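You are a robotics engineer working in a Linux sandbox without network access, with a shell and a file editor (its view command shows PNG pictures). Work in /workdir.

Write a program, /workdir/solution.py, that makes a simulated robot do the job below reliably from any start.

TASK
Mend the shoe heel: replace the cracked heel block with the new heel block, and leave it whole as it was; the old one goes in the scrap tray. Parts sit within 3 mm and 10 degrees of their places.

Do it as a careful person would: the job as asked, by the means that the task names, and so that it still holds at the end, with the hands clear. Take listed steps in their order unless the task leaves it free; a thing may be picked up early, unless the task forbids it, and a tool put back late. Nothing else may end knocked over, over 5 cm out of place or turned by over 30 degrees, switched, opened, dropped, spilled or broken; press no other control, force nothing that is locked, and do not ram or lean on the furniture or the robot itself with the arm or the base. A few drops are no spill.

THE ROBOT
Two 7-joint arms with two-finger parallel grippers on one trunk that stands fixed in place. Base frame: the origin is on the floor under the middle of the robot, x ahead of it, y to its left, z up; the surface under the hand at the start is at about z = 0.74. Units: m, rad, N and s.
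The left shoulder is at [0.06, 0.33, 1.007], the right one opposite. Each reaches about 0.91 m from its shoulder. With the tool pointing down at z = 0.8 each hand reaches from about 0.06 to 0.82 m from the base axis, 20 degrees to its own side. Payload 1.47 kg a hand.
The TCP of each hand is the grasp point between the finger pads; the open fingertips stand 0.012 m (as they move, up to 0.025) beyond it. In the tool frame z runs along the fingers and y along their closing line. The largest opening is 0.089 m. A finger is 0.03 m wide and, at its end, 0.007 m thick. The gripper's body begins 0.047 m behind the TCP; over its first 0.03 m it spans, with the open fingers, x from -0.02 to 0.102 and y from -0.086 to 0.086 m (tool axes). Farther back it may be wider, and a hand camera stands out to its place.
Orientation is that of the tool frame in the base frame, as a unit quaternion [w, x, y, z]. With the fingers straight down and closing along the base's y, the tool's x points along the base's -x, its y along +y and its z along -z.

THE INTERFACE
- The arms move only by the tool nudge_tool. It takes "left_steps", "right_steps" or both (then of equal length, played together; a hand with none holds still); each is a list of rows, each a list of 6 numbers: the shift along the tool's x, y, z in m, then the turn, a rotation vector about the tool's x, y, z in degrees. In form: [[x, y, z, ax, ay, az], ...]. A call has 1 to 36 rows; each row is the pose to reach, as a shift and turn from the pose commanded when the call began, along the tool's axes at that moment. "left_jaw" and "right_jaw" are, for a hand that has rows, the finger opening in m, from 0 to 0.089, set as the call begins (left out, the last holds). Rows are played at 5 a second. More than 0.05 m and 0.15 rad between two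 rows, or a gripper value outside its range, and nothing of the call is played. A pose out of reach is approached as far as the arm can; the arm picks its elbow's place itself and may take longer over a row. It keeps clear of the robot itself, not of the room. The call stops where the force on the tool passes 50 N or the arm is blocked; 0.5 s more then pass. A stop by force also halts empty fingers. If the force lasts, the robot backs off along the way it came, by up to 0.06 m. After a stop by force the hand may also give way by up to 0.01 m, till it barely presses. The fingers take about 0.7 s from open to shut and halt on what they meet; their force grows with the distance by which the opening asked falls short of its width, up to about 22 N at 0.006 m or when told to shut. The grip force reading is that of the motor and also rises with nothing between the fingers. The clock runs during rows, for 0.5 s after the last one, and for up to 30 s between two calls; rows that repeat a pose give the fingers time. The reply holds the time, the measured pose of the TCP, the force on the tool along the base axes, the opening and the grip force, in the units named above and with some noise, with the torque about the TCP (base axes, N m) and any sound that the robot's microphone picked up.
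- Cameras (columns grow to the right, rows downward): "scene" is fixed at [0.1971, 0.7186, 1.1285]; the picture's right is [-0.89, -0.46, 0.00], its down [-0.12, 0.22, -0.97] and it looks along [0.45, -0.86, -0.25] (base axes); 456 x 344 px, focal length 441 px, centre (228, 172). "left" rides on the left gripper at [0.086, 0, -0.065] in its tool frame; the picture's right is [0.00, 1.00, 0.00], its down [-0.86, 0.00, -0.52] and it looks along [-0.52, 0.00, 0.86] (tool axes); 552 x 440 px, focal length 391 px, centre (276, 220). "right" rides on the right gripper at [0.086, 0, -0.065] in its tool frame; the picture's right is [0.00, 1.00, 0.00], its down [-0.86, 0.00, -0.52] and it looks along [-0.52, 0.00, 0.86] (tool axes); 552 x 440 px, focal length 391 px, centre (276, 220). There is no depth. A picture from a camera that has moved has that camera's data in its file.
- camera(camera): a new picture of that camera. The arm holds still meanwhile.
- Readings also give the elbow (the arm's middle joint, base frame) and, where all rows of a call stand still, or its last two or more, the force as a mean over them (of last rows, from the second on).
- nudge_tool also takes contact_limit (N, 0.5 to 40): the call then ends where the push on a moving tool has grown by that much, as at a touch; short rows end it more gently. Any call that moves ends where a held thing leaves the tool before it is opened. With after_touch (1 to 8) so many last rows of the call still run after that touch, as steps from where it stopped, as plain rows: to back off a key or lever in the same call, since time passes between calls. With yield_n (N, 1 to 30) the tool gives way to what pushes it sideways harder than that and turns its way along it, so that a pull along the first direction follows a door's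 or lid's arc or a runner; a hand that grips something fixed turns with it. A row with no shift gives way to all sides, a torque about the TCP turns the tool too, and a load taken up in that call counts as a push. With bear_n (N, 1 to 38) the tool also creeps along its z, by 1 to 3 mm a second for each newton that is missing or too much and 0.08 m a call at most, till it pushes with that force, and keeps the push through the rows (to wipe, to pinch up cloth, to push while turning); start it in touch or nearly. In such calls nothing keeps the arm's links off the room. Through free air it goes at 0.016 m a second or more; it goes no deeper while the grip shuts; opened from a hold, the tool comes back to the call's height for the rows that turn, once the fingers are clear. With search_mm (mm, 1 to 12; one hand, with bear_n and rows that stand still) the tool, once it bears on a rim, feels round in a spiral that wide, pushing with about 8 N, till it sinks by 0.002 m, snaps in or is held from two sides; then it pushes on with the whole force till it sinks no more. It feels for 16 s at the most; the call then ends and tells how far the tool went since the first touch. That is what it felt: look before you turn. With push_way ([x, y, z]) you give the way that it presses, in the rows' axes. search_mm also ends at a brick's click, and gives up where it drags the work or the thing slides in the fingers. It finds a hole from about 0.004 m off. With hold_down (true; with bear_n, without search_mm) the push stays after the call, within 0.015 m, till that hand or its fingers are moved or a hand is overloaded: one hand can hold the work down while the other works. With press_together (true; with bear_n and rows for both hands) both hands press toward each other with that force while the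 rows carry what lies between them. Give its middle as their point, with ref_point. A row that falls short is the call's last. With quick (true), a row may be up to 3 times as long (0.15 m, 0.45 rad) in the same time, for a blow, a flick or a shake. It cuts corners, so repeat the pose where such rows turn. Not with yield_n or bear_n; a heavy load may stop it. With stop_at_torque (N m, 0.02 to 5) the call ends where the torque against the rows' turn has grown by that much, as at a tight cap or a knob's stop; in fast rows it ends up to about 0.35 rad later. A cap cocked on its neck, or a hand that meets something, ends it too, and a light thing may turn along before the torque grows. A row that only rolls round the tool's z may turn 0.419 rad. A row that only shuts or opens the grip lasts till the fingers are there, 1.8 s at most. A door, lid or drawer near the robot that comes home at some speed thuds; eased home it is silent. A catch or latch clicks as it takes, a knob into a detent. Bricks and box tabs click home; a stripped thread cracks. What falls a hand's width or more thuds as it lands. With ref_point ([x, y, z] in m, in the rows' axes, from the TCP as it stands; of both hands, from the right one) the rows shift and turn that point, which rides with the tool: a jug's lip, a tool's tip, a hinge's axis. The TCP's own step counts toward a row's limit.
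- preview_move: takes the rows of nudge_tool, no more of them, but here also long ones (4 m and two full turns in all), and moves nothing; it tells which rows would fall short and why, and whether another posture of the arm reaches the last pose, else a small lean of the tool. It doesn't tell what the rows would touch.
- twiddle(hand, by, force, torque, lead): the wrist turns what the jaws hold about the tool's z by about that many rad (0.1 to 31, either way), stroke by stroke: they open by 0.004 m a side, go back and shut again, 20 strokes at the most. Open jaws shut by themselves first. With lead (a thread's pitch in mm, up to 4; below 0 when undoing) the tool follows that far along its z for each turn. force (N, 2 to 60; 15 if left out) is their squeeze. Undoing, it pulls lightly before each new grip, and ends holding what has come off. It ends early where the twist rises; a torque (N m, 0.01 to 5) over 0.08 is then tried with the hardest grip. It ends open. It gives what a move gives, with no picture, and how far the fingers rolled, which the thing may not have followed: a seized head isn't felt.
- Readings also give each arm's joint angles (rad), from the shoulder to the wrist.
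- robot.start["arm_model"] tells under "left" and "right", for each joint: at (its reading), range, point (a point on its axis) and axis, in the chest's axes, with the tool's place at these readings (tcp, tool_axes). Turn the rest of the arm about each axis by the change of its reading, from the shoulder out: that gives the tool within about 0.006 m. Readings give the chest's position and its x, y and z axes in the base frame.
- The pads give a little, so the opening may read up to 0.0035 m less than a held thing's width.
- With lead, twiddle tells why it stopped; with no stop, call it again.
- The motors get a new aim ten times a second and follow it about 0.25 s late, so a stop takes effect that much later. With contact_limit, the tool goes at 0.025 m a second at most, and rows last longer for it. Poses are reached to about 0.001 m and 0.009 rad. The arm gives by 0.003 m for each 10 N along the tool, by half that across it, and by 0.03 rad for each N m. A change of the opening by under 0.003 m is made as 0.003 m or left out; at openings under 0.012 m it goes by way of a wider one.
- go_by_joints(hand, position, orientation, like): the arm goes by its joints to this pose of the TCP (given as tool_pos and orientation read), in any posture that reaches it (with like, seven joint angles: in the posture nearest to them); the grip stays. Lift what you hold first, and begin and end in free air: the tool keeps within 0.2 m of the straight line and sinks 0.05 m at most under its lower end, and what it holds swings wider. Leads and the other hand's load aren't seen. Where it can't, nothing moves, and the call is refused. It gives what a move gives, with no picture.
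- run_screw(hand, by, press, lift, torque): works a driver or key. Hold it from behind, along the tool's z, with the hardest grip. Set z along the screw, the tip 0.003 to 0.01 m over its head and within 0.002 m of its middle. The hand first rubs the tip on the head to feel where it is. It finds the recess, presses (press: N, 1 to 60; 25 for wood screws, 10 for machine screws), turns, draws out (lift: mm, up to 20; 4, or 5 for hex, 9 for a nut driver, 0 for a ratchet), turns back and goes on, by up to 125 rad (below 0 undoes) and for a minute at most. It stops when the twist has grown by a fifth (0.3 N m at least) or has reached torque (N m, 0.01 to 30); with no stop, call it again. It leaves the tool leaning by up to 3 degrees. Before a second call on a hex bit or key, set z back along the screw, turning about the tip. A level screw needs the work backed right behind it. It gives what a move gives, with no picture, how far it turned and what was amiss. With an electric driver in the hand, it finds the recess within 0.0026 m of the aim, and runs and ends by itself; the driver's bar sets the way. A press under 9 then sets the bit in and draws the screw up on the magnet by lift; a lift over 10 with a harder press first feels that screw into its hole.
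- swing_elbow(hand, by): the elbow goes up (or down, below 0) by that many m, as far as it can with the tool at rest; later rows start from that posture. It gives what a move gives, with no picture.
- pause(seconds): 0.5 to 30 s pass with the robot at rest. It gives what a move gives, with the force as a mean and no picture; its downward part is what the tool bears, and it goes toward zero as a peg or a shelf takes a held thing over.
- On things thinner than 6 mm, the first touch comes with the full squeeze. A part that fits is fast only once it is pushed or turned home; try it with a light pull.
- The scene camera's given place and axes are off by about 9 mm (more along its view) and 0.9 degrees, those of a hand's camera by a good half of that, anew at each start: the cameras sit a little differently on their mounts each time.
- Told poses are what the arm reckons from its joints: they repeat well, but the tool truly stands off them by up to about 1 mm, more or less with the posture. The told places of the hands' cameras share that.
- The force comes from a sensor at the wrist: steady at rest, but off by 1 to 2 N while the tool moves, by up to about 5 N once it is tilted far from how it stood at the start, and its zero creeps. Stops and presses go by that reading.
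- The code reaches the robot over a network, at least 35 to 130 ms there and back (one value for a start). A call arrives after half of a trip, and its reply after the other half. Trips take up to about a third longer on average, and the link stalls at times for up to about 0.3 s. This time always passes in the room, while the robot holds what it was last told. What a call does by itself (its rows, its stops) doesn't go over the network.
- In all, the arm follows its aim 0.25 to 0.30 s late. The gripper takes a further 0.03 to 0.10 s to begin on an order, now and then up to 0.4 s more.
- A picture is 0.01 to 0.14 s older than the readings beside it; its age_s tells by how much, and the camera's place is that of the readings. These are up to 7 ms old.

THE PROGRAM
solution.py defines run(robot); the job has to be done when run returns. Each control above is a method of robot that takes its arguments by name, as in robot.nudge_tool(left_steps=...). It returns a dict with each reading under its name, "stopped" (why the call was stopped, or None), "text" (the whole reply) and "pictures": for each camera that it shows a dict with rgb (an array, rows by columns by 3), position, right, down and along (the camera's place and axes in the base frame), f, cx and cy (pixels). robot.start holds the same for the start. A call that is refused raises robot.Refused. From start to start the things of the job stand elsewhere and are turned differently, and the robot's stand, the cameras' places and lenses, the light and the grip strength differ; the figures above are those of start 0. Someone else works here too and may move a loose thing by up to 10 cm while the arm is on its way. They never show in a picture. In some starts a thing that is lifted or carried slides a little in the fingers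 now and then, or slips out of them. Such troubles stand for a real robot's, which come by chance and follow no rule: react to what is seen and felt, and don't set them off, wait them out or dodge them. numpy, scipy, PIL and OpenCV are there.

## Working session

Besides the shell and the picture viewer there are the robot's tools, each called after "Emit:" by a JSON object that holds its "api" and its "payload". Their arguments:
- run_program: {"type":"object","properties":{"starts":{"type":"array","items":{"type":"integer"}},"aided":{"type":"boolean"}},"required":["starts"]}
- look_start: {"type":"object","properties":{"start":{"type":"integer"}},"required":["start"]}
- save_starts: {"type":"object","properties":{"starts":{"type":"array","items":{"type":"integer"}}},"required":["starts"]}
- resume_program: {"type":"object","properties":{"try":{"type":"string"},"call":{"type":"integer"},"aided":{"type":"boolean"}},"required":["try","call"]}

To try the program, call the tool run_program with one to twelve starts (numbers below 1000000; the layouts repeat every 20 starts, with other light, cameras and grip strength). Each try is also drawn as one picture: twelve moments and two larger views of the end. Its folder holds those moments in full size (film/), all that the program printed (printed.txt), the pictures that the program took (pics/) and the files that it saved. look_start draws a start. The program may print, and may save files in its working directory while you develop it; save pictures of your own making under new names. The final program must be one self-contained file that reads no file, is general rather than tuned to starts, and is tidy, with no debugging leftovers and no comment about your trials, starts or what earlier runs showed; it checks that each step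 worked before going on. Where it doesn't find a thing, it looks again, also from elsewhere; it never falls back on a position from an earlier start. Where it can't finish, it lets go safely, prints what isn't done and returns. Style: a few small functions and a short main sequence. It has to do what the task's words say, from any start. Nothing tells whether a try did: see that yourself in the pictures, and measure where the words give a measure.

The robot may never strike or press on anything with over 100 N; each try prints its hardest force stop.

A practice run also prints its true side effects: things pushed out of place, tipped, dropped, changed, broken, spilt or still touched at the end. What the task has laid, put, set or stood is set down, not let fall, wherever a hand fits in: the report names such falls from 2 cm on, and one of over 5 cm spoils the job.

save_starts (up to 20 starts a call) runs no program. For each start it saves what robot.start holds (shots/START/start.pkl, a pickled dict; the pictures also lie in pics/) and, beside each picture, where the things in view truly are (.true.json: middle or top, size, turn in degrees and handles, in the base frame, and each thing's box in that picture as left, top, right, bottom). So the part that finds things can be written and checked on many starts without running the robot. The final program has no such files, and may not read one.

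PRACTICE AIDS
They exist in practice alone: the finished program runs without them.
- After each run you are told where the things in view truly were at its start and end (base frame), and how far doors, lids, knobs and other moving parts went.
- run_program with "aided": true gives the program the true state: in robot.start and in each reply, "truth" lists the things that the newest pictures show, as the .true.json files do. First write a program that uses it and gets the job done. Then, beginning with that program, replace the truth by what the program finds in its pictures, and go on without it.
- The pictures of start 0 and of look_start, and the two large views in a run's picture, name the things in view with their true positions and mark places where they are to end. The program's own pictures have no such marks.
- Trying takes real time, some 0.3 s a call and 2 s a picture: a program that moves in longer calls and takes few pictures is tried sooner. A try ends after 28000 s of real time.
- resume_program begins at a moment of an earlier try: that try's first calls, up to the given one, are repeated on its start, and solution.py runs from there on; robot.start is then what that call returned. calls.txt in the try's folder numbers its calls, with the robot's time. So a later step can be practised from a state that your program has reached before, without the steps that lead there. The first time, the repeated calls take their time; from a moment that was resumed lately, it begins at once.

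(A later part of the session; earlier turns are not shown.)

Emit:
{"api": "run_program", "payload": {"starts": [40,41,42,43,44,45,46,47,48,49], "aided": true}}

```text
start 40: the program ran to its end; ended at 318 s after 175 calls; force stops 0; side effects: none; picture: runs/018_start40/film.png
truly, at the start (base frame, m): upturned shoe middle [0.538, -0.205, 0.823], turned -88.0 degrees; heel lift middle [0.536, -0.121, 0.847], turned -88.0 degrees; new heel block middle [0.594, -0.429, 0.752], turned -160.0 degrees; heel band middle [0.536, -0.121, 0.88], turned -88.0 degrees; rubber heel tip middle [0.536, -0.121, 0.891], turned -88.0 degrees; cracked heel block middle [0.536, -0.121, 0.863], turned -88.0 degrees; scrap tray top [0.49, 0.1, 0.756], turned -85.0 degrees; scrap tray middle [0.49, 0.1, 0.764], turned -85.0 degrees; heel work board middle [0.529, -0.097, 0.746], turned -85.0 degrees
truly, at the end (base frame, m): upturned shoe middle [0.538, -0.205, 0.823], turned -88.0 degrees; heel lift middle [0.536, -0.121, 0.847], turned -88.0 degrees; new heel block middle [0.536, -0.122, 0.863], turned -88.0 degrees; heel band middle [0.536, -0.122, 0.88], turned -89.0 degrees; rubber heel tip middle [0.536, -0.121, 0.891], turned -89.0 degrees; cracked heel block middle [0.493, 0.101, 0.768], turned 96.0 degrees
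DROP cracked heel block [ 0.536 -0.123  0.955]
94 Trying again: the cracked heel block slipped out of the fingers.
181 Trying again: the new heel block has moved.
DROP rubber heel tip [0.408 0.071 0.82 ]
275 Trying again: the rubber heel tip slipped out of the fingers.
310 The heel is mended.
t=318 calls=175 pics=47 elbows 0.35 0.28

start 41: the program ran to its end; ended at 233 s after 132 calls; force stops 0; side effects: none; picture: runs/018_start41/film.png
truly, at the start (base frame, m): upturned shoe middle [0.51, -0.021, 0.823], turned -105.0 degrees; heel lift middle [0.532, 0.06, 0.847], turned -105.0 degrees; new heel block middle [0.362, -0.234, 0.761], turned 91.0 degrees; heel band middle [0.532, 0.06, 0.88], turned -105.0 degrees; rubber heel tip middle [0.532, 0.06, 0.891], turned -105.0 degrees; cracked heel block middle [0.532, 0.06, 0.863], turned -105.0 degrees; scrap tray top [0.466, 0.264, 0.756], turned -89.0 degrees; scrap tray middle [0.466, 0.264, 0.764], turned -89.0 degrees; heel work board middle [0.489, 0.064, 0.746], turned -89.0 degrees
truly, at the end (base frame, m): upturned shoe middle [0.511, -0.021, 0.823], turned -105.0 degrees; heel lift middle [0.532, 0.06, 0.847], turned -105.0 degrees; new heel block middle [0.532, 0.061, 0.863], turned -104.0 degrees; heel band middle [0.532, 0.06, 0.88], turned -105.0 degrees; rubber heel tip middle [0.532, 0.06, 0.891], turned -106.0 degrees; cracked heel block middle [0.469, 0.263, 0.768], turned 1.0 degrees; scrap tray top [0.466, 0.264, 0.756], turned -89.0 degrees; scrap tray middle [0.466, 0.264, 0.764], turned -89.0 degrees
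DROP new heel block [ 0.36  -0.228  0.821]
126 Trying again: the new heel block slipped out of the fingers.
225 The heel is mended.
t=233 calls=132 pics=37 elbows 0.50 0.28

start 42: the program ran to its end; ended at 214 s after 108 calls; force stops 0; side effects: none; picture: runs/018_start42/film.png
truly, at the start (base frame, m): upturned shoe middle [0.623, -0.011, 0.823], turned -75.0 degrees; heel lift middle [0.602, 0.071, 0.847], turned -75.0 degrees; new heel block middle [0.53, -0.311, 0.764], turned -77.0 degrees; heel band middle [0.602, 0.07, 0.88], turned -75.0 degrees; rubber heel tip middle [0.602, 0.07, 0.891], turned -75.0 degrees; cracked heel block middle [0.602, 0.071, 0.863], turned -75.0 degrees; scrap tray top [0.576, 0.177, 0.756], turned -88.0 degrees
truly, at the end (base frame, m): upturned shoe middle [0.623, -0.011, 0.823], turned -75.0 degrees; heel lift middle [0.602, 0.071, 0.847], turned -75.0 degrees; new heel block middle [0.53, -0.311, 0.764], turned -77.0 degrees; heel band middle [0.602, 0.071, 0.88], turned -75.0 degrees; rubber heel tip middle [0.635, 0.138, 0.77], turned -86.0 degrees; cracked heel block middle [0.601, 0.07, 0.863], turned -75.0 degrees; scrap tray top [0.575, 0.178, 0.756], turned -88.0 degrees
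DROP rubber heel tip [0.638 0.13  0.941]
39 Trying again: the rubber heel tip slipped out of the fingers.
63 Trying again: the hand met something on its way to the rubber heel tip.
89 Trying again: the hand met something on its way to the rubber heel tip.
100 Trying again: the hand met something on its way to the rubber heel tip.
208 Stopped: the rubber heel tip isn't to be seen. Not done: taking off the tip, taking off the band, scrapping the cracked block, fitting the new block, putting back the band, pressing on the tip.
t=214 calls=108 pics=32 elbows 0.38 0.38

start 43: the program ran to its end; ended at 357 s after 191 calls; force stops 0; side effects: none; picture: runs/018_start43/film.png
truly, at the start (base frame, m): upturned shoe middle [0.63, 0.02, 0.823], turned -89.0 degrees; heel lift middle [0.63, 0.104, 0.847], turned -89.0 degrees; new heel block middle [0.63, -0.324, 0.752], turned -52.0 degrees; heel band middle [0.63, 0.104, 0.88], turned -89.0 degrees; rubber heel tip middle [0.63, 0.104, 0.891], turned -89.0 degrees; cracked heel block middle [0.63, 0.104, 0.863], turned -89.0 degrees; scrap tray top [0.61, 0.214, 0.756], turned -91.0 degrees; heel work board middle [0.627, 0.014, 0.746], turned -91.0 degrees
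truly, at the end (base frame, m): upturned shoe middle [0.63, 0.02, 0.823], turned -89.0 degrees; heel lift middle [0.63, 0.104, 0.847], turned -89.0 degrees; new heel block middle [0.63, 0.104, 0.863], turned -90.0 degrees; heel band middle [0.63, 0.104, 0.88], turned -90.0 degrees; rubber heel tip middle [0.631, 0.254, 0.784], turned -89.0 degrees; cracked heel block middle [0.611, 0.213, 0.768], turned -2.0 degrees; scrap tray top [0.61, 0.214, 0.756], turned -91.0 degrees
DROP heel band [0.684 0.301 0.821]
64 Trying again: the heel band slipped out of the fingers.
DROP rubber heel tip [0.63  0.252 0.87 ]
238 Trying again: the rubber heel tip slipped out of the fingers.
350 Stopped: the rubber heel tip isn't to be seen. Not done: pressing on the tip.
t=357 calls=191 pics=55 elbows 0.50 0.38

start 44: the program ran to its end; ended at 242 s after 136 calls; force stops 0; side effects: none; picture: runs/018_start44/film.png
truly, at the start (base frame, m): upturned shoe middle [0.685, 0.125, 0.823], turned -56.0 degrees; heel lift middle [0.638, 0.195, 0.847], turned -56.0 degrees; new heel block middle [0.681, -0.232, 0.752], turned 95.0 degrees; heel band middle [0.638, 0.195, 0.88], turned -56.0 degrees; rubber heel tip middle [0.638, 0.195, 0.891], turned -56.0 degrees; cracked heel block middle [0.638, 0.195, 0.863], turned -56.0 degrees; scrap tray top [0.673, 0.357, 0.756], turned -92.0 degrees
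truly, at the end (base frame, m): upturned shoe middle [0.685, 0.125, 0.823], turned -56.0 degrees; heel lift middle [0.638, 0.195, 0.847], turned -56.0 degrees; new heel block middle [0.638, 0.195, 0.863], turned -56.0 degrees; heel band middle [0.638, 0.195, 0.88], turned -56.0 degrees; rubber heel tip middle [0.638, 0.195, 0.891], turned -56.0 degrees; cracked heel block middle [0.676, 0.357, 0.768], turned -2.0 degrees; scrap tray top [0.673, 0.357, 0.756], turned -92.0 degrees
DROP new heel block [ 0.515 -0.133  0.819]
130 Trying again: the new heel block slipped out of the fingers.
236 The heel is mended.
t=242 calls=136 pics=37 elbows 0.53 0.32

start 45: the program ran to its end; ended at 293 s after 172 calls; force stops 0; side effects: none; picture: runs/018_start45/film.png
truly, at the start (base frame, m): upturned shoe middle [0.498, 0.045, 0.823], turned -115.0 degrees; heel lift middle [0.533, 0.122, 0.847], turned -115.0 degrees; new heel block middle [0.411, -0.258, 0.761], turned -83.0 degrees; heel band middle [0.533, 0.121, 0.88], turned -115.0 degrees; rubber heel tip middle [0.533, 0.121, 0.891], turned -115.0 degrees; cracked heel block middle [0.533, 0.122, 0.863], turned -115.0 degrees; scrap tray top [0.457, 0.264, 0.756], turned -89.0 degrees; heel work board middle [0.482, 0.065, 0.746], turned -89.0 degrees; scrap tray middle [0.457, 0.264, 0.764], turned -89.0 degrees
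truly, at the end (base frame, m): upturned shoe middle [0.497, 0.045, 0.823], turned -115.0 degrees; heel lift middle [0.532, 0.122, 0.847], turned -115.0 degrees; new heel block middle [0.554, -0.04, 0.774], turned -138.0 degrees; heel band middle [0.427, -0.137, 0.756], turned -115.0 degrees; rubber heel tip middle [0.517, 0.426, 0.745], turned -70.0 degrees; cracked heel block middle [0.458, 0.265, 0.768], turned 1.0 degrees; scrap tray top [0.457, 0.265, 0.756], turned -89.0 degrees; scrap tray middle [0.457, 0.265, 0.764], turned -89.0 degrees
DROP rubber heel tip [0.534 0.364 0.82 ]
39 Trying again: the rubber heel tip slipped out of the fingers.
DROP new heel block [ 0.579 -0.11   0.951]
158 Trying again: the new heel block slipped out of the fingers.
185 Trying again: the hand met something on its way to the new heel block.
194 Trying again: the hand met something on its way to the new heel block.
204 Trying again: the hand met something on its way to the new heel block.
214 Trying again: the hand met something on its way to the new heel block.
224 Trying again: the hand met something on its way to the new heel block.
234 Trying again: the hand met something on its way to the new heel block.
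244 Trying again: the hand met something on its way to the new heel block.
254 Trying again: the hand met something on its way to the new heel block.
264 Trying again: the hand met something on its way to the new heel block.
274 Trying again: the hand met something on its way to the new heel block.
283 Trying again: the hand met something on its way to the new heel block.
287 Stopped: the new heel block couldn't be brought to its place. Not done: fitting the new block, putting back the band, pressing on the tip.
t=293 calls=172 pics=40 elbows 0.37 0.33

start 46: the program ran to its end; ended at 305 s after 181 calls; force stops 0; side effects: heel block on the floor; picture: runs/018_start46/film.png
truly, at the start (base frame, m): upturned shoe middle [0.64, 0.03, 0.823], turned -85.0 degrees; heel lift middle [0.632, 0.114, 0.847], turned -85.0 degrees; new heel block middle [0.611, -0.28, 0.759], turned 48.0 degrees; heel band middle [0.632, 0.114, 0.88], turned -85.0 degrees; rubber heel tip middle [0.632, 0.114, 0.891], turned -85.0 degrees; cracked heel block middle [0.632, 0.114, 0.863], turned -85.0 degrees; scrap tray top [0.653, 0.251, 0.756], turned -88.0 degrees; scrap tray middle [0.653, 0.251, 0.764], turned -88.0 degrees; heel work board middle [0.682, 0.053, 0.746], turned -88.0 degrees
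truly, at the end (base frame, m): upturned shoe middle [0.64, 0.03, 0.823], turned -85.0 degrees; heel lift middle [0.632, 0.114, 0.847], turned -85.0 degrees; cracked heel block middle [0.654, 0.251, 0.768], turned 3.0 degrees; scrap tray top [0.653, 0.251, 0.756], turned -88.0 degrees; heel work board middle [0.682, 0.053, 0.746], turned -88.0 degrees; scrap tray middle [0.653, 0.251, 0.764], turned -88.0 degrees; heel leaflet middle [0.941, 0.177, 0.873], turned -87.0 degrees
DROP new heel block [ 0.533 -0.201  0.82 ]
128 Trying again: the new heel block slipped out of the fingers.
DROP new heel block [ 0.471 -0.084  0.819]
196 Trying again: the new heel block slipped out of the fingers.
265 Trying again: the left arm didn't get where it was sent.
270 Trying again: the left arm didn't get where it was sent.
274 Trying again: the left arm didn't get where it was sent.
278 Trying again: the left arm didn't get where it was sent.
282 Trying again: the left arm didn't get where it was sent.
286 Trying again: the left arm didn't get where it was sent.
290 Trying again: the left arm didn't get where it was sent.
294 Trying again: the left arm didn't get where it was sent.
299 Trying again: the left arm didn't get where it was sent.
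301 Stopped: the new heel block couldn't be brought to its place. Not done: fitting the new block, putting back the band, pressing on the tip.
t=305 calls=181 pics=38 elbows 0.38 0.42

start 47: the program ran to its end; ended at 278 s after 149 calls; force stops 0; side effects: heel block old was dropped, not set down; picture: runs/018_start47/film.png
truly, at the start (base frame, m): upturned shoe middle [0.449, -0.052, 0.823], turned -115.0 degrees; heel lift middle [0.485, 0.025, 0.847], turned -115.0 degrees; new heel block middle [0.488, -0.302, 0.764], turned 131.0 degrees; heel band middle [0.485, 0.025, 0.88], turned -115.0 degrees; rubber heel tip middle [0.485, 0.024, 0.891], turned -115.0 degrees; cracked heel block middle [0.485, 0.025, 0.863], turned -115.0 degrees; scrap tray top [0.438, 0.191, 0.756], turned -86.0 degrees; scrap tray middle [0.438, 0.191, 0.764], turned -86.0 degrees; heel work board middle [0.472, -0.007, 0.746], turned -86.0 degrees; heel leaflet middle [0.78, 0.116, 0.873], turned -92.0 degrees
truly, at the end (base frame, m): upturned shoe middle [0.449, -0.052, 0.823], turned -115.0 degrees; heel lift middle [0.486, 0.025, 0.847], turned -115.0 degrees; new heel block middle [0.485, 0.024, 0.863], turned -116.0 degrees; heel band middle [0.485, 0.024, 0.88], turned -116.0 degrees; rubber heel tip middle [0.486, 0.024, 0.891], turned -116.0 degrees; cracked heel block middle [0.433, 0.214, 0.768], turned 34.0 degrees; scrap tray top [0.437, 0.194, 0.756], turned -88.0 degrees
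DROP rubber heel tip [0.478 0.325 0.819]
39 Trying again: the rubber heel tip slipped out of the fingers.
DROP cracked heel block [0.471 0.054 0.953]
114 Trying again: the cracked heel block slipped out of the fingers.
272 The heel is mended.
t=278 calls=149 pics=40 elbows 0.38 0.38

start 48: the program ran to its end; ended at 374 s after 161 calls; force stops 0; side effects: heel block old was dropped, not set down; picture: runs/018_start48/film.png
truly, at the start (base frame, m): upturned shoe middle [0.568, -0.006, 0.823], turned -73.0 degrees; heel lift middle [0.543, 0.075, 0.847], turned -73.0 degrees; new heel block middle [0.558, -0.171, 0.764], turned -109.0 degrees; heel band middle [0.543, 0.075, 0.88], turned -73.0 degrees; rubber heel tip middle [0.543, 0.075, 0.891], turned -73.0 degrees; cracked heel block middle [0.543, 0.075, 0.863], turned -73.0 degrees; scrap tray top [0.523, 0.294, 0.756], turned -89.0 degrees; scrap tray middle [0.523, 0.294, 0.764], turned -89.0 degrees; heel work board middle [0.548, 0.095, 0.746], turned -89.0 degrees
truly, at the end (base frame, m): upturned shoe middle [0.568, -0.006, 0.823], turned -73.0 degrees; heel lift middle [0.543, 0.075, 0.847], turned -73.0 degrees; new heel block middle [0.558, -0.171, 0.764], turned -109.0 degrees; rubber heel tip middle [0.538, 0.454, 0.745], turned -73.0 degrees; cracked heel block middle [0.127, 0.116, 0.058], turned 52.0 degrees; scrap tray top [0.523, 0.294, 0.756], turned -89.0 degrees
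DROP cracked heel block [0.544 0.073 0.954]
95 Trying again: the cracked heel block slipped out of the fingers.
207 Trying again: the cracked heel block has moved.
222 Trying again: the cracked heel block has moved.
234 Trying again: the cracked heel block has moved.
367 Stopped: the cracked heel block isn't to be seen. Not done: scrapping the cracked block, fitting the new block, putting back the band, pressing on the tip.
t=374 calls=161 pics=53 elbows 0.45 0.45

start 49: the program ran to its end; ended at 283 s after 167 calls; force stops 0; side effects: none; picture: runs/018_start49/film.png
truly, at the start (base frame, m): upturned shoe middle [0.551, -0.086, 0.823], turned -77.0 degrees; heel lift middle [0.532, -0.004, 0.847], turned -77.0 degrees; new heel block middle [0.447, -0.366, 0.761], turned -130.0 degrees; heel band middle [0.532, -0.004, 0.88], turned -77.0 degrees; rubber heel tip middle [0.532, -0.004, 0.891], turned -77.0 degrees; cracked heel block middle [0.532, -0.004, 0.863], turned -77.0 degrees; scrap tray top [0.535, 0.158, 0.756], turned -90.0 degrees; scrap tray middle [0.535, 0.158, 0.764], turned -90.0 degrees
truly, at the end (base frame, m): upturned shoe middle [0.551, -0.086, 0.823], turned -77.0 degrees; heel lift middle [0.532, -0.004, 0.847], turned -77.0 degrees; new heel block middle [0.532, -0.003, 0.863], turned -77.0 degrees; heel band middle [0.532, -0.003, 0.88], turned -77.0 degrees; rubber heel tip middle [0.532, -0.004, 0.891], turned -77.0 degrees; cracked heel block middle [0.536, 0.16, 0.768], turned 0.0 degrees; scrap tray top [0.537, 0.16, 0.756], turned -90.0 degrees
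DROP rubber heel tip [0.53  0.317 0.82 ]
42 Trying again: the rubber heel tip slipped out of the fingers.
88 Trying again: the heel band slipped out of the fingers.
239 Trying again: the rubber heel tip slipped out of the fingers.
276 The heel is mended.
t=283 calls=167 pics=47 elbows 0.39 0.35
```

```bash
cd /workdir && cat dev/build.sh && wc -l dev/p1_vision.py dev/p2_hand.py dev/p3_job.py && cat dev/p1_vision.py
```

```text
#!/bin/bash
cd /workdir
cat dev/p1_vision.py dev/p2_hand.py dev/p3_job.py > dev/core.py
if [ "$1" = final ]; then cp dev/core.py solution.py; else cat dev/core.py dev/dbg.py > solution.py; fi
if [ "$1" = drop ]; then cat dev/drop.py >> solution.py; echo "SEED = ${2:-0}" >> solution.py; fi
python3 -c "import solution" && wc -l solution.py
  388 dev/p1_vision.py
  152 dev/p2_hand.py
  456 dev/p3_job.py
  996 total
"""Mend the shoe heel: take off the tip, the band and the cracked block, then stack the new block, the band and the tip.

Things are found by fitting their outlines to the pictures of the hand cameras. Poses are 4x4 matrices in the base frame.
"""
from collections import namedtuple
from contextlib import suppress
from itertools import chain

import cv2
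import numpy as np
from numpy.linalg import inv, norm
from scipy.ndimage import maximum_filter1d
from scipy.spatial.transform import Rotation

UP = np.array([0, 0, 1.0])
TABLE, BOARD, BOARD_SIZE = 0.740, 0.752, np.array([0.24, 0.62])
TRAY_SIZE, TRAY_FLOOR = np.array([0.11, 0.09, 0.025]), 0.004
HOLE, TAPER, POST_X, POST_TOP = 0.009, 0.0007, 0.0009, 0.8905
WIDE, OPEN, REACH = 0.089, 0.060, 0.73
CARRY_HEIGHT, CLEAR_HEIGHT, FOLD_HEIGHT = 0.82, 0.95, 1.02
LIKELY, SURE = 0.32, 0.5

# seat: height of the part's middle on the heel; grip: height of the fingertips over its underside.
Part = namedtuple("Part", "name colour size seat grip")
LIFT = Part("heel lift", "brown", (0.0474, 0.0456, 0.008), 0.8470, None)
OLD = Part("cracked heel block", "grey", (0.0466, 0.0442, 0.025), 0.8635, 0.012)
NEW = Part("new heel block", "red", (0.0466, 0.0442, 0.025), 0.8635, 0.008)
BAND = Part("heel band", "gold", (0.0445, 0.0423, 0.009), 0.8805, 0.0017)
TIP = Part("rubber heel tip", "black", (0.0428, 0.0409, 0.011), 0.8905, 0.002)

# Ranges of brightness (as a share of the picture's bright parts), of red / green and of green / blue. Red glares pink.
COLOURS = {"black": [((0.01, 0.3), (0.85, 1.6), (0.8, 2.2))],
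           "grey": [((0.22, 0.8), (0.9, 1.25), (0.9, 1.55)), ((0.16, 0.4), (0.9, 1.32), (0.9, 2.1))],
           "brown": [((0.12, 0.65), (1.3, 2.3), (1.3, 60))],
           "gold": [((0.2, 3.0), (1.0, 1.55), (1.18, 60))],
           "red": [((0.08, 1.2), (2.2, 60), (0.5, 3.0)), ((0.4, 3.0), (1.3, 2.2), (0.8, 1.1))],
           "green": [((0.1, 1.1), (0.1, 0.8), (1.0, 3.0))],
           "pale": [((0.5, 3.0), (0.85, 1.07), (0.85, 1.17))],
           "wood": [((0.65, 3.0), (1.08, 1.4), (1.18, 1.7))]}

# How far a fit may shift along x, y, z and turn about them.
UNTURNED = (0.01, 0.01, 0.0005, 0.002, 0.002, 0.004)
RESTING = (0.01, 0.01, 0.0005, 0.002, 0.002, 0.3)
LEANING = (0.01, 0.01, 0.001, 0.02, 0.02, 0.3)
FREE = (0.01, 0.01, 0.006, 0.15, 0.15, 0.3)

# Where a hand looks over the bench from, and its heading in degrees.
OVERVIEWS = [("right", (0.33, -0.20, 1.15), 160), ("left", (0.33, 0.20, 1.15), -160), ("left", (0.35, 0, 1.15), 180),
             ("left", (0.55, 0.15, 1.10), -90), ("left", (0.52, 0.15, 1.10), 90),
             ("right", (0.55, -0.15, 1.10), 90), ("right", (0.52, -0.15, 1.10), -90)]


class Mishap(Exception):
    """A step went wrong in a way that another attempt may mend."""


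class Stuck(Exception):
    """The job can't go on."""


# ---------------------------------------------------------------- poses

def pose(xyz=(0, 0, 0), turn=(0, 0, 0)):
    """A pose, or a stack of them, from a place and a rotation vector."""
    xyz, turn = np.broadcast_arrays(np.asarray(xyz, float), np.asarray(turn, float))
    T = np.zeros(xyz.shape[:-1] + (4, 4))
    T[..., :3, :3] = Rotation.from_rotvec(turn.reshape(-1, 3).copy()).as_matrix().reshape(xyz.shape + (3,))
    T[..., :3, 3], T[..., 3, 3] = xyz, 1
    return T


def level(xyz, yaw):
    return pose(xyz, np.multiply.outer(yaw, UP))


def flipped(T):
    return T @ pose(turn=(np.pi, 0, 0))


def downward(xyz, yaw):
    return flipped(level(xyz, yaw))


def raised(T, dz):
    return pose(UP * dz) @ T


def offset(A, B):
    """Shift and rotation vector that lead from A to B, in A's axes."""
    D = inv(A) @ B
    return np.r_[D[:3, 3], Rotation.from_matrix(D[:3, :3]).as_rotvec()]


def turned(T, vectors):
    return vectors @ np.swapaxes(T[..., :3, :3], -1, -2)


def placed(T, points):
    return turned(T, points) + T[..., None, :3, 3]


def heading(T):
    return np.arctan2(T[..., 1, 0], T[..., 0, 0])


def apart(A, B):
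    """How far the rim of a small thing moves between two poses."""
    return norm(placed(A, 0.025 * np.eye(3)) - placed(B, 0.025 * np.eye(3)), axis=-1).max(-1)


def wrap(angle):
    return (angle + np.pi) % (2 * np.pi) - np.pi


def unit(v):
    return v / (norm(v, axis=-1, keepdims=True) + 1e-12)


def ramp(value, low, high):
    return np.clip((value - low) / (high - low), 0, 1)


def grid(*axes):
    return np.stack(np.meshgrid(*axes, indexing="ij"), -1).reshape(-1, len(axes))


def span(half, step):
    return step * np.arange(-round(half / step), round(half / step) + 1)


def circle(count):
    return np.linspace(0, 2 * np.pi, count, endpoint=False)


# ---------------------------------------------------------------- shapes

# An edge sample is four vectors: point, direction, and the normals of the two faces that meet there.
# face: points that show the colour; stances: the poses in which the thing can rest on a plane.
Shape = namedtuple("Shape", "name edges face colour stances size")


def segment(start, end, face, other, count):
    points = np.linspace(start, end, 2 * count + 1)[1::2]
    return np.stack(np.broadcast_arrays(points, unit(np.subtract(end, start)), face, other), 1)


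def rectangle(length, width, z, face, count):
    ends = np.array([(1, 1, 0), (-1, 1, 0), (-1, -1, 0), (1, -1, 0)]) * (length / 2, width / 2, 0) + UP * z
    sides = zip(np.roll(ends, 1, 0), ends)
    return np.concatenate([segment(a, b, face, unit(np.cross(b - a, UP)), count) for a, b in sides])


def rim(part, z, face):
    """The D-shaped outline of a part at height z; x points to its flat front."""
    front, side = part.size[0] / 2, part.size[1] / 2
    knee, corner = side - front, side - TAPER
    angle = np.linspace(0, np.pi, 41)[1::2]
    out = np.c_[-np.sin(angle), np.cos(angle), 0 * angle]
    arc = np.stack(np.broadcast_arrays(out * side + (knee, 0, z), np.cross(out, UP), out, face), 1)
    flanks = [segment((knee, s * side, z), (front, s * corner, z), (0, s, 0), face, 7) for s in (1, -1)]
    return np.concatenate([arc, segment((front, -corner, z), (front, corner, z), (1, 0, 0), face, 12), *flanks])


def post_square(size, z, face, count=4):
    """The outline of the post, or of the hole for it, which shows only along with its face."""
    edges = rectangle(size, size, z, face, count)
    edges[:, 0, 0] += POST_X
    edges[:, 3] = face
    return edges


def patch(half_length, half_width, z):
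    return np.delete(grid((-1, 0, 1), (-1, 0, 1), [1]), 4, 0) * (half_length, half_width, z)


def stances(part):
    """How a part can rest on a plane: flat and, if it is thick, on a flank or on its front."""
    front, side, top = np.divide(part.size, 2)
    on_front = pose(UP * front, (np.pi / 2, 0, 0)) @ pose(turn=-np.pi / 2 * UP)
    return [pose(UP * top)] + [pose(UP * side, (np.pi / 2, 0, 0)), on_front] * int(top > 0.01)


def part_shape(part, fallen=False):
    """A loose part about its middle; it lies flat unless it has fallen. The tip shows no hole."""
    front, side, top = np.divide(part.size, 2)
    edges = [rim(part, top, UP), rim(part, 0.0005 - top, -UP)]
    for s in (1, -1):
        corner = np.array([front, s * (side - TAPER), 0])
        edges.append(segment(corner - UP * top, corner + UP * top, (1, 0, 0), (0, s, 0), int(top / 0.003)))
        edges += [post_square(HOLE, s * top, s * UP)] * (part is not TIP)
    rests = stances(part)[:None if fallen else 1]
    return Shape(part.name, np.concatenate(edges), patch(0.012, 0.012, top), part.colour, rests, part.size)


def heel_shape(stack):
    """The parts on the post, in a frame on the floor under the heel."""
    top, z = stack[-1], stack[-1].seat + stack[-1].size[2] / 2
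    edges = [rim(top, z, UP)] + [rim(part, part.seat - part.size[2] / 2, -UP) for part in stack[-2:]]
    if top is not TIP:
        edges += [post_square(0.004, POST_TOP, UP), post_square(0.0083, POST_TOP - 0.0028, UP, 8)]
    return Shape("heel", np.concatenate(edges), patch(0.012, 0.012, z), top.colour, [pose(-UP * BOARD)], None)


TRAY = Shape("scrap tray", np.concatenate([rectangle(*TRAY_SIZE[:2], s * TRAY_SIZE[2] / 2, s * UP, 14) for s in (1, -1)]),
             patch(0.035, 0.025, 0), "green", [pose(UP * TRAY_SIZE[2] / 2)], TRAY_SIZE)


def finger_reach(opening):
    """How far the fingertips stand beyond the TCP at this opening."""
    return np.sqrt(0.055 ** 2 - (opening / 2 - 0.00894) ** 2) - 0.03004


def hand_points(opening):
    """Points on the wedge-shaped fingers, the gripper's body and the camera, in the tool frame."""
    outline = np.array([(0, 0), (7, 0), (10.5, 5), (14, 10), (17, 15), (20, 21), (30, 40), (42, 58), (42, 90)]) / 1000
    fingers = [(x, s * (opening / 2 + out), finger_reach(opening) - back)
               for x in (-0.016, 0, 0.016) for s in (1, -1) for out, back in outline]
    body = grid((-0.04, 0.04), (-0.05, 0, 0.05), [-0.06])
    return np.r_[fingers, body, grid((0.07, 0.102), (-0.02, 0.02), [-0.047])]


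def finger_edges():
    """The outline of the wide open fingers as their own camera sees it, in the tool frame."""
    lines = np.array([[(10, 44.6, 22.05), (-10, 44.6, 21.85)], [(-13.7, 44.6, 18), (-13.8, 44.6, 0)],
                      [(16.7, 46.4, 20.83), (16.7, 49.9, 20.83)], [(16.7, 51.36, 19), (16.7, 51.37, 10)],
                      [(8.7, 58.33, 2), (8.7, 58.4, -14)]]) / 1000 - UP * 0.012
    return np.concatenate([segment(*line * (1, s, 1), -UP, -UP, 8) for line in lines for s in (1, -1)])


def grips(part, T=np.eye(4)):
    """Tool poses in the frame of a part at T: twice across its flanks and twice along it, or else across its faces."""
    stance = max(stances(part), key=lambda stance: stance[2, :3] @ T[2, :3])
    _, width, height = abs(stance[:3, :3]) @ part.size
    z = max(part.grip, height - 0.017) + finger_reach(width)
    yaws = (0, 180, 90, -90) if stance[2, 2] > 0.5 else (0, 180, 0, 180)
    return inv(stance) @ downward([(0.002, 0, z)] * 2 + [(0, 0, z)] * 2, np.radians(yaws))


# ---------------------------------------------------------------- pictures

class Shot:
    """A picture, the pose of its camera, and the pixels that the hand leaves clear."""

    def __init__(self, picture, camera):
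        self.camera, self.f = camera, picture["f"]
        self.centre = np.array([picture["cx"], picture["cy"]]) - 0.5
        rgb = picture["rgb"].astype(np.float32) / 255
        self.lab = cv2.cvtColor(cv2.GaussianBlur(rgb, (0, 0), 0.6), cv2.COLOR_RGB2Lab)
        r, g, b = cv2.split(cv2.GaussianBlur(rgb, (0, 0), 1.5) + 0.02)
        self.tone = np.log(np.dstack([(r + g + b) / np.percentile(r + g + b, 80), r / g, g / b])).astype(np.float32)
        self.clear = np.ones(rgb.shape[:2], np.uint8)

    def project(self, points):
        local = (points - self.camera[:3, 3]) @ self.camera[:3, :3]
        return self.centre + self.f * local[..., :2] / np.maximum(local[..., 2:], 1e-3)

    def hide(self, points):
        cv2.fillConvexPoly(self.clear, cv2.convexHull(self.project(points).round().astype(np.int32)), 0)

    def edges(self, edges, T):
        """Pixels, image normals, pixels per metre and visibility of edge samples at pose(s) T."""
        points = placed(T, edges[:, 0])
        pixels = self.project(points)
        along = unit(self.project(points + 1e-4 * turned(T, edges[:, 1])) - pixels)
        sight = self.camera[:3, 3] - points
        distance = norm(sight, axis=-1)
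        facing = np.maximum(*[(turned(T, edges[:, k]) * sight).sum(-1) for k in (2, 3)]) / distance
        seen = (facing > 0.05) & (sample(self.clear, pixels) > 0)
        return pixels, along[..., ::-1] * (-1, 1), self.f / distance, seen

    def nearest_edges(self, pixels, normals, reach):
        """Offset along each normal to the best colour edge within reach, and that edge's strength."""
        steps = span(reach + 1, 0.5)
        line = pixels[:, None] + steps[:, None] * normals[:, None]
        sideways = np.reshape([-1.5, 0, 1.5], (3, 1, 1, 1)) * normals[:, None, ::-1] * (-1, 1)
        colours, clear = sample(self.lab, line + sideways).mean(0), sample(self.clear, line)
        slope, steps = norm(colours[:, 4:] - colours[:, :-4], axis=-1) * clear[:, 4:] * clear[:, :-4], steps[2:-2]
        best = (slope * np.exp(-0.5 * (steps / reach) ** 2)).argmax(1)
        peak = slope[np.arange(len(best)), best]
        weights = np.maximum(slope - 0.6 * peak[:, None], 0) * (abs(steps - steps[best, None]) <= 1.5)
        return weights @ steps / (weights.sum(1) + 1e-9), peak

    def likeness(self, colour, points):
        """How much the picture shows the colour at these points, from 0 to 1, and which of them it shows at all."""
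        pixels = self.project(points)
        tone, (low, high) = sample(self.tone, pixels)[..., None, :], np.moveaxis(np.log(COLOURS[colour]), -1, 0)
        within = ramp(np.minimum(tone - low, high - tone) / (0.3, 0.08, 0.1), -1, 0)
        return within.min(-1).max(-1), sample(self.clear, pixels)


def sample(image, pixels):
    """The image at any array of pixels; zero outside of it."""
    flat = pixels.reshape(-1, 2).astype(np.float32)
    rows = np.resize(flat, (len(flat) // 1024 + 1, 1024, 2))
    values = cv2.remap(image, rows, None, cv2.INTER_LINEAR).reshape((-1,) + image.shape[2:])
    return values[:len(flat)].reshape(pixels.shape[:-1] + image.shape[2:])


def tint(shots, colour, points):
    """The share of each group of points that shows the colour."""
    like, seen = np.concatenate([shot.likeness(colour, points) for shot in shots], -1)
    return (like * seen).sum(-1) / np.maximum(seen.sum(-1), 0.6 * points.shape[-2])


def coloured(shots, shape, T):
    """1 if a thing at T shows its own colour, 0 if it doesn't."""
    return ramp(tint(shots, shape.colour, placed(T, shape.face)), 0.1, 0.6)


def contrast(shots, edges, poses, slack):
    """For each pose, how much the colour changes across its outline, give or take slack metres."""
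    total, count = 0, 8
    for shot in shots:
        pixels, normals, scale, seen = shot.edges(edges[::2], poses)
        across = normals * (slack * scale)[..., None]
        change = norm(sample(shot.lab, pixels + across) - sample(shot.lab, pixels - across), axis=-1)
        total, count = total + (seen * change / (change + 15)).sum(-1), count + seen.sum(-1)
    return total / count


def fit(shots, edges, T, spread, reaches):
    """Pull a pose onto the pictures' edges. Returns it with the share of its visible outline that lies on one."""
    axes = np.kron(np.eye(2), T[:3, :3]) / np.reshape(spread, (6, 1))
    start, stiffness, nudges = T, axes.T @ axes, pose(*np.hsplit(1e-5 * np.eye(6), 2))
    for reach in reaches:
        found = []
        for shot in shots:
            pixels, normals, _, seen = shot.edges(edges, T)
            if seen.sum() >= 12:
                moved = shot.project(placed(T @ nudges, edges[seen, 0])) - pixels[seen]
                found.append(((moved * normals[seen]).sum(-1).T / 1e-5,
                              *shot.nearest_edges(pixels[seen], normals[seen], reach)))
        if not found:
            return T, 0.0
        J, miss, strength = map(np.concatenate, zip(*found))
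        step = np.zeros(6)
        for scale in (1, 0.4, 0.25):
            w = ramp(strength, 1, 14) / (1 + ((miss - J @ step) / (scale * reach)) ** 2) ** 2 / (0.4 * reach) ** 2
            step = np.linalg.solve(J.T * w @ J + stiffness, J.T * w @ miss - stiffness @ offset(start, T))
        T = T @ pose(step[:3], step[3:])
    return T, (ramp(strength, 3, 9) * ramp(abs(miss), 1.8, 0.8)).sum() / (len(miss) + 4)


def best_fit(shots, edges, poses, spread, slack, tries):
    """Rank rough poses, fit the most promising ones, and return the best with its share."""
    chunks = np.array_split(poses, len(poses) // 2000 + 1)
    scores, fits = np.concatenate([contrast(shots, edges, chunk, slack) for chunk in chunks]), []
    while len(fits) < tries and scores.max() >= 0:
        T = poses[scores.argmax()]
        distance = norm(placed(T, edges[:, 0]).mean(0) - shots[-1].camera[:3, 3])
        fits.append(fit(shots, edges, T, spread, np.geomspace(max(3, 1.5 * slack * shots[-1].f / distance), 2.5, 7)))
        scores[apart(poses, T) < 3 * slack] = -1
    return max(fits, key=lambda found: found[1])


def search(shots, shape, planes, spread, slack, turns=24):
    """The best match for a shape that rests on one of these planes, any way round, and its quality from 0 to 1."""
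    spins, found = level((0, 0, 0), circle(turns)), [(None, 0.0)]
    for stance, trust in zip(shape.stances, (1, 0.8, 0.8)):
        likely = planes[tint(shots, shape.colour, placed(planes @ stance, shape.face)) > 0.4]
        if len(likely):
            rough = [contrast(shots, shape.edges[::2], likely @ spin @ stance, 1.5 * slack) for spin in spins[::3]]
            poses = likely[np.argsort(-np.max(rough, 0))[:150], None] @ spins @ stance
            T, share = best_fit(shots, shape.edges, poses.reshape(-1, 4, 4), spread, slack, 6)
            found.append((T, trust * share * coloured(shots, shape, T)))
    return max(found, key=lambda match: match[1])


def better(match, other, margin):
    """The first of two matches, unless the other one beats it by a margin."""
    return other if other[1] > match[1] + margin else match


def find_board(shots):
    """The pale board on the wood, in a frame on the floor under its middle, and the quality of the match."""
    inside, outline, outside = [rectangle(*BOARD_SIZE + margin, BOARD, UP, 16) for margin in (-0.03, 0, 0.03)]
    x, y, yaw = grid(0.56 + span(0.24, 0.012), span(0.36, 0.015), span(0.4, 0.05)).T
    poses = level(np.c_[x, y, 0 * x], yaw)
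    scores = tint(shots, "pale", placed(poses, inside[::2, 0])) * tint(shots, "wood", placed(poses, outside[::2, 0]))
    return best_fit(shots, outline, poses[np.argsort(-scores)[:20]], RESTING, 0.01, 2)


def camera_mount(pictures, mount):
    """Correct a hand camera's pose in the tool frame from where the open fingers show in its pictures."""
    shots = [Shot(picture, np.eye(4)) for picture in pictures]
    shifts = pose(grid(span(0.016, 0.002), span(0.016, 0.002), span(0.016, 0.004)))
    tool, share = best_fit(shots, finger_edges(), shifts @ inv(mount), [0.01] * 6, 0.0012, 4)
    return inv(tool) if share > 0.6 else mount
```

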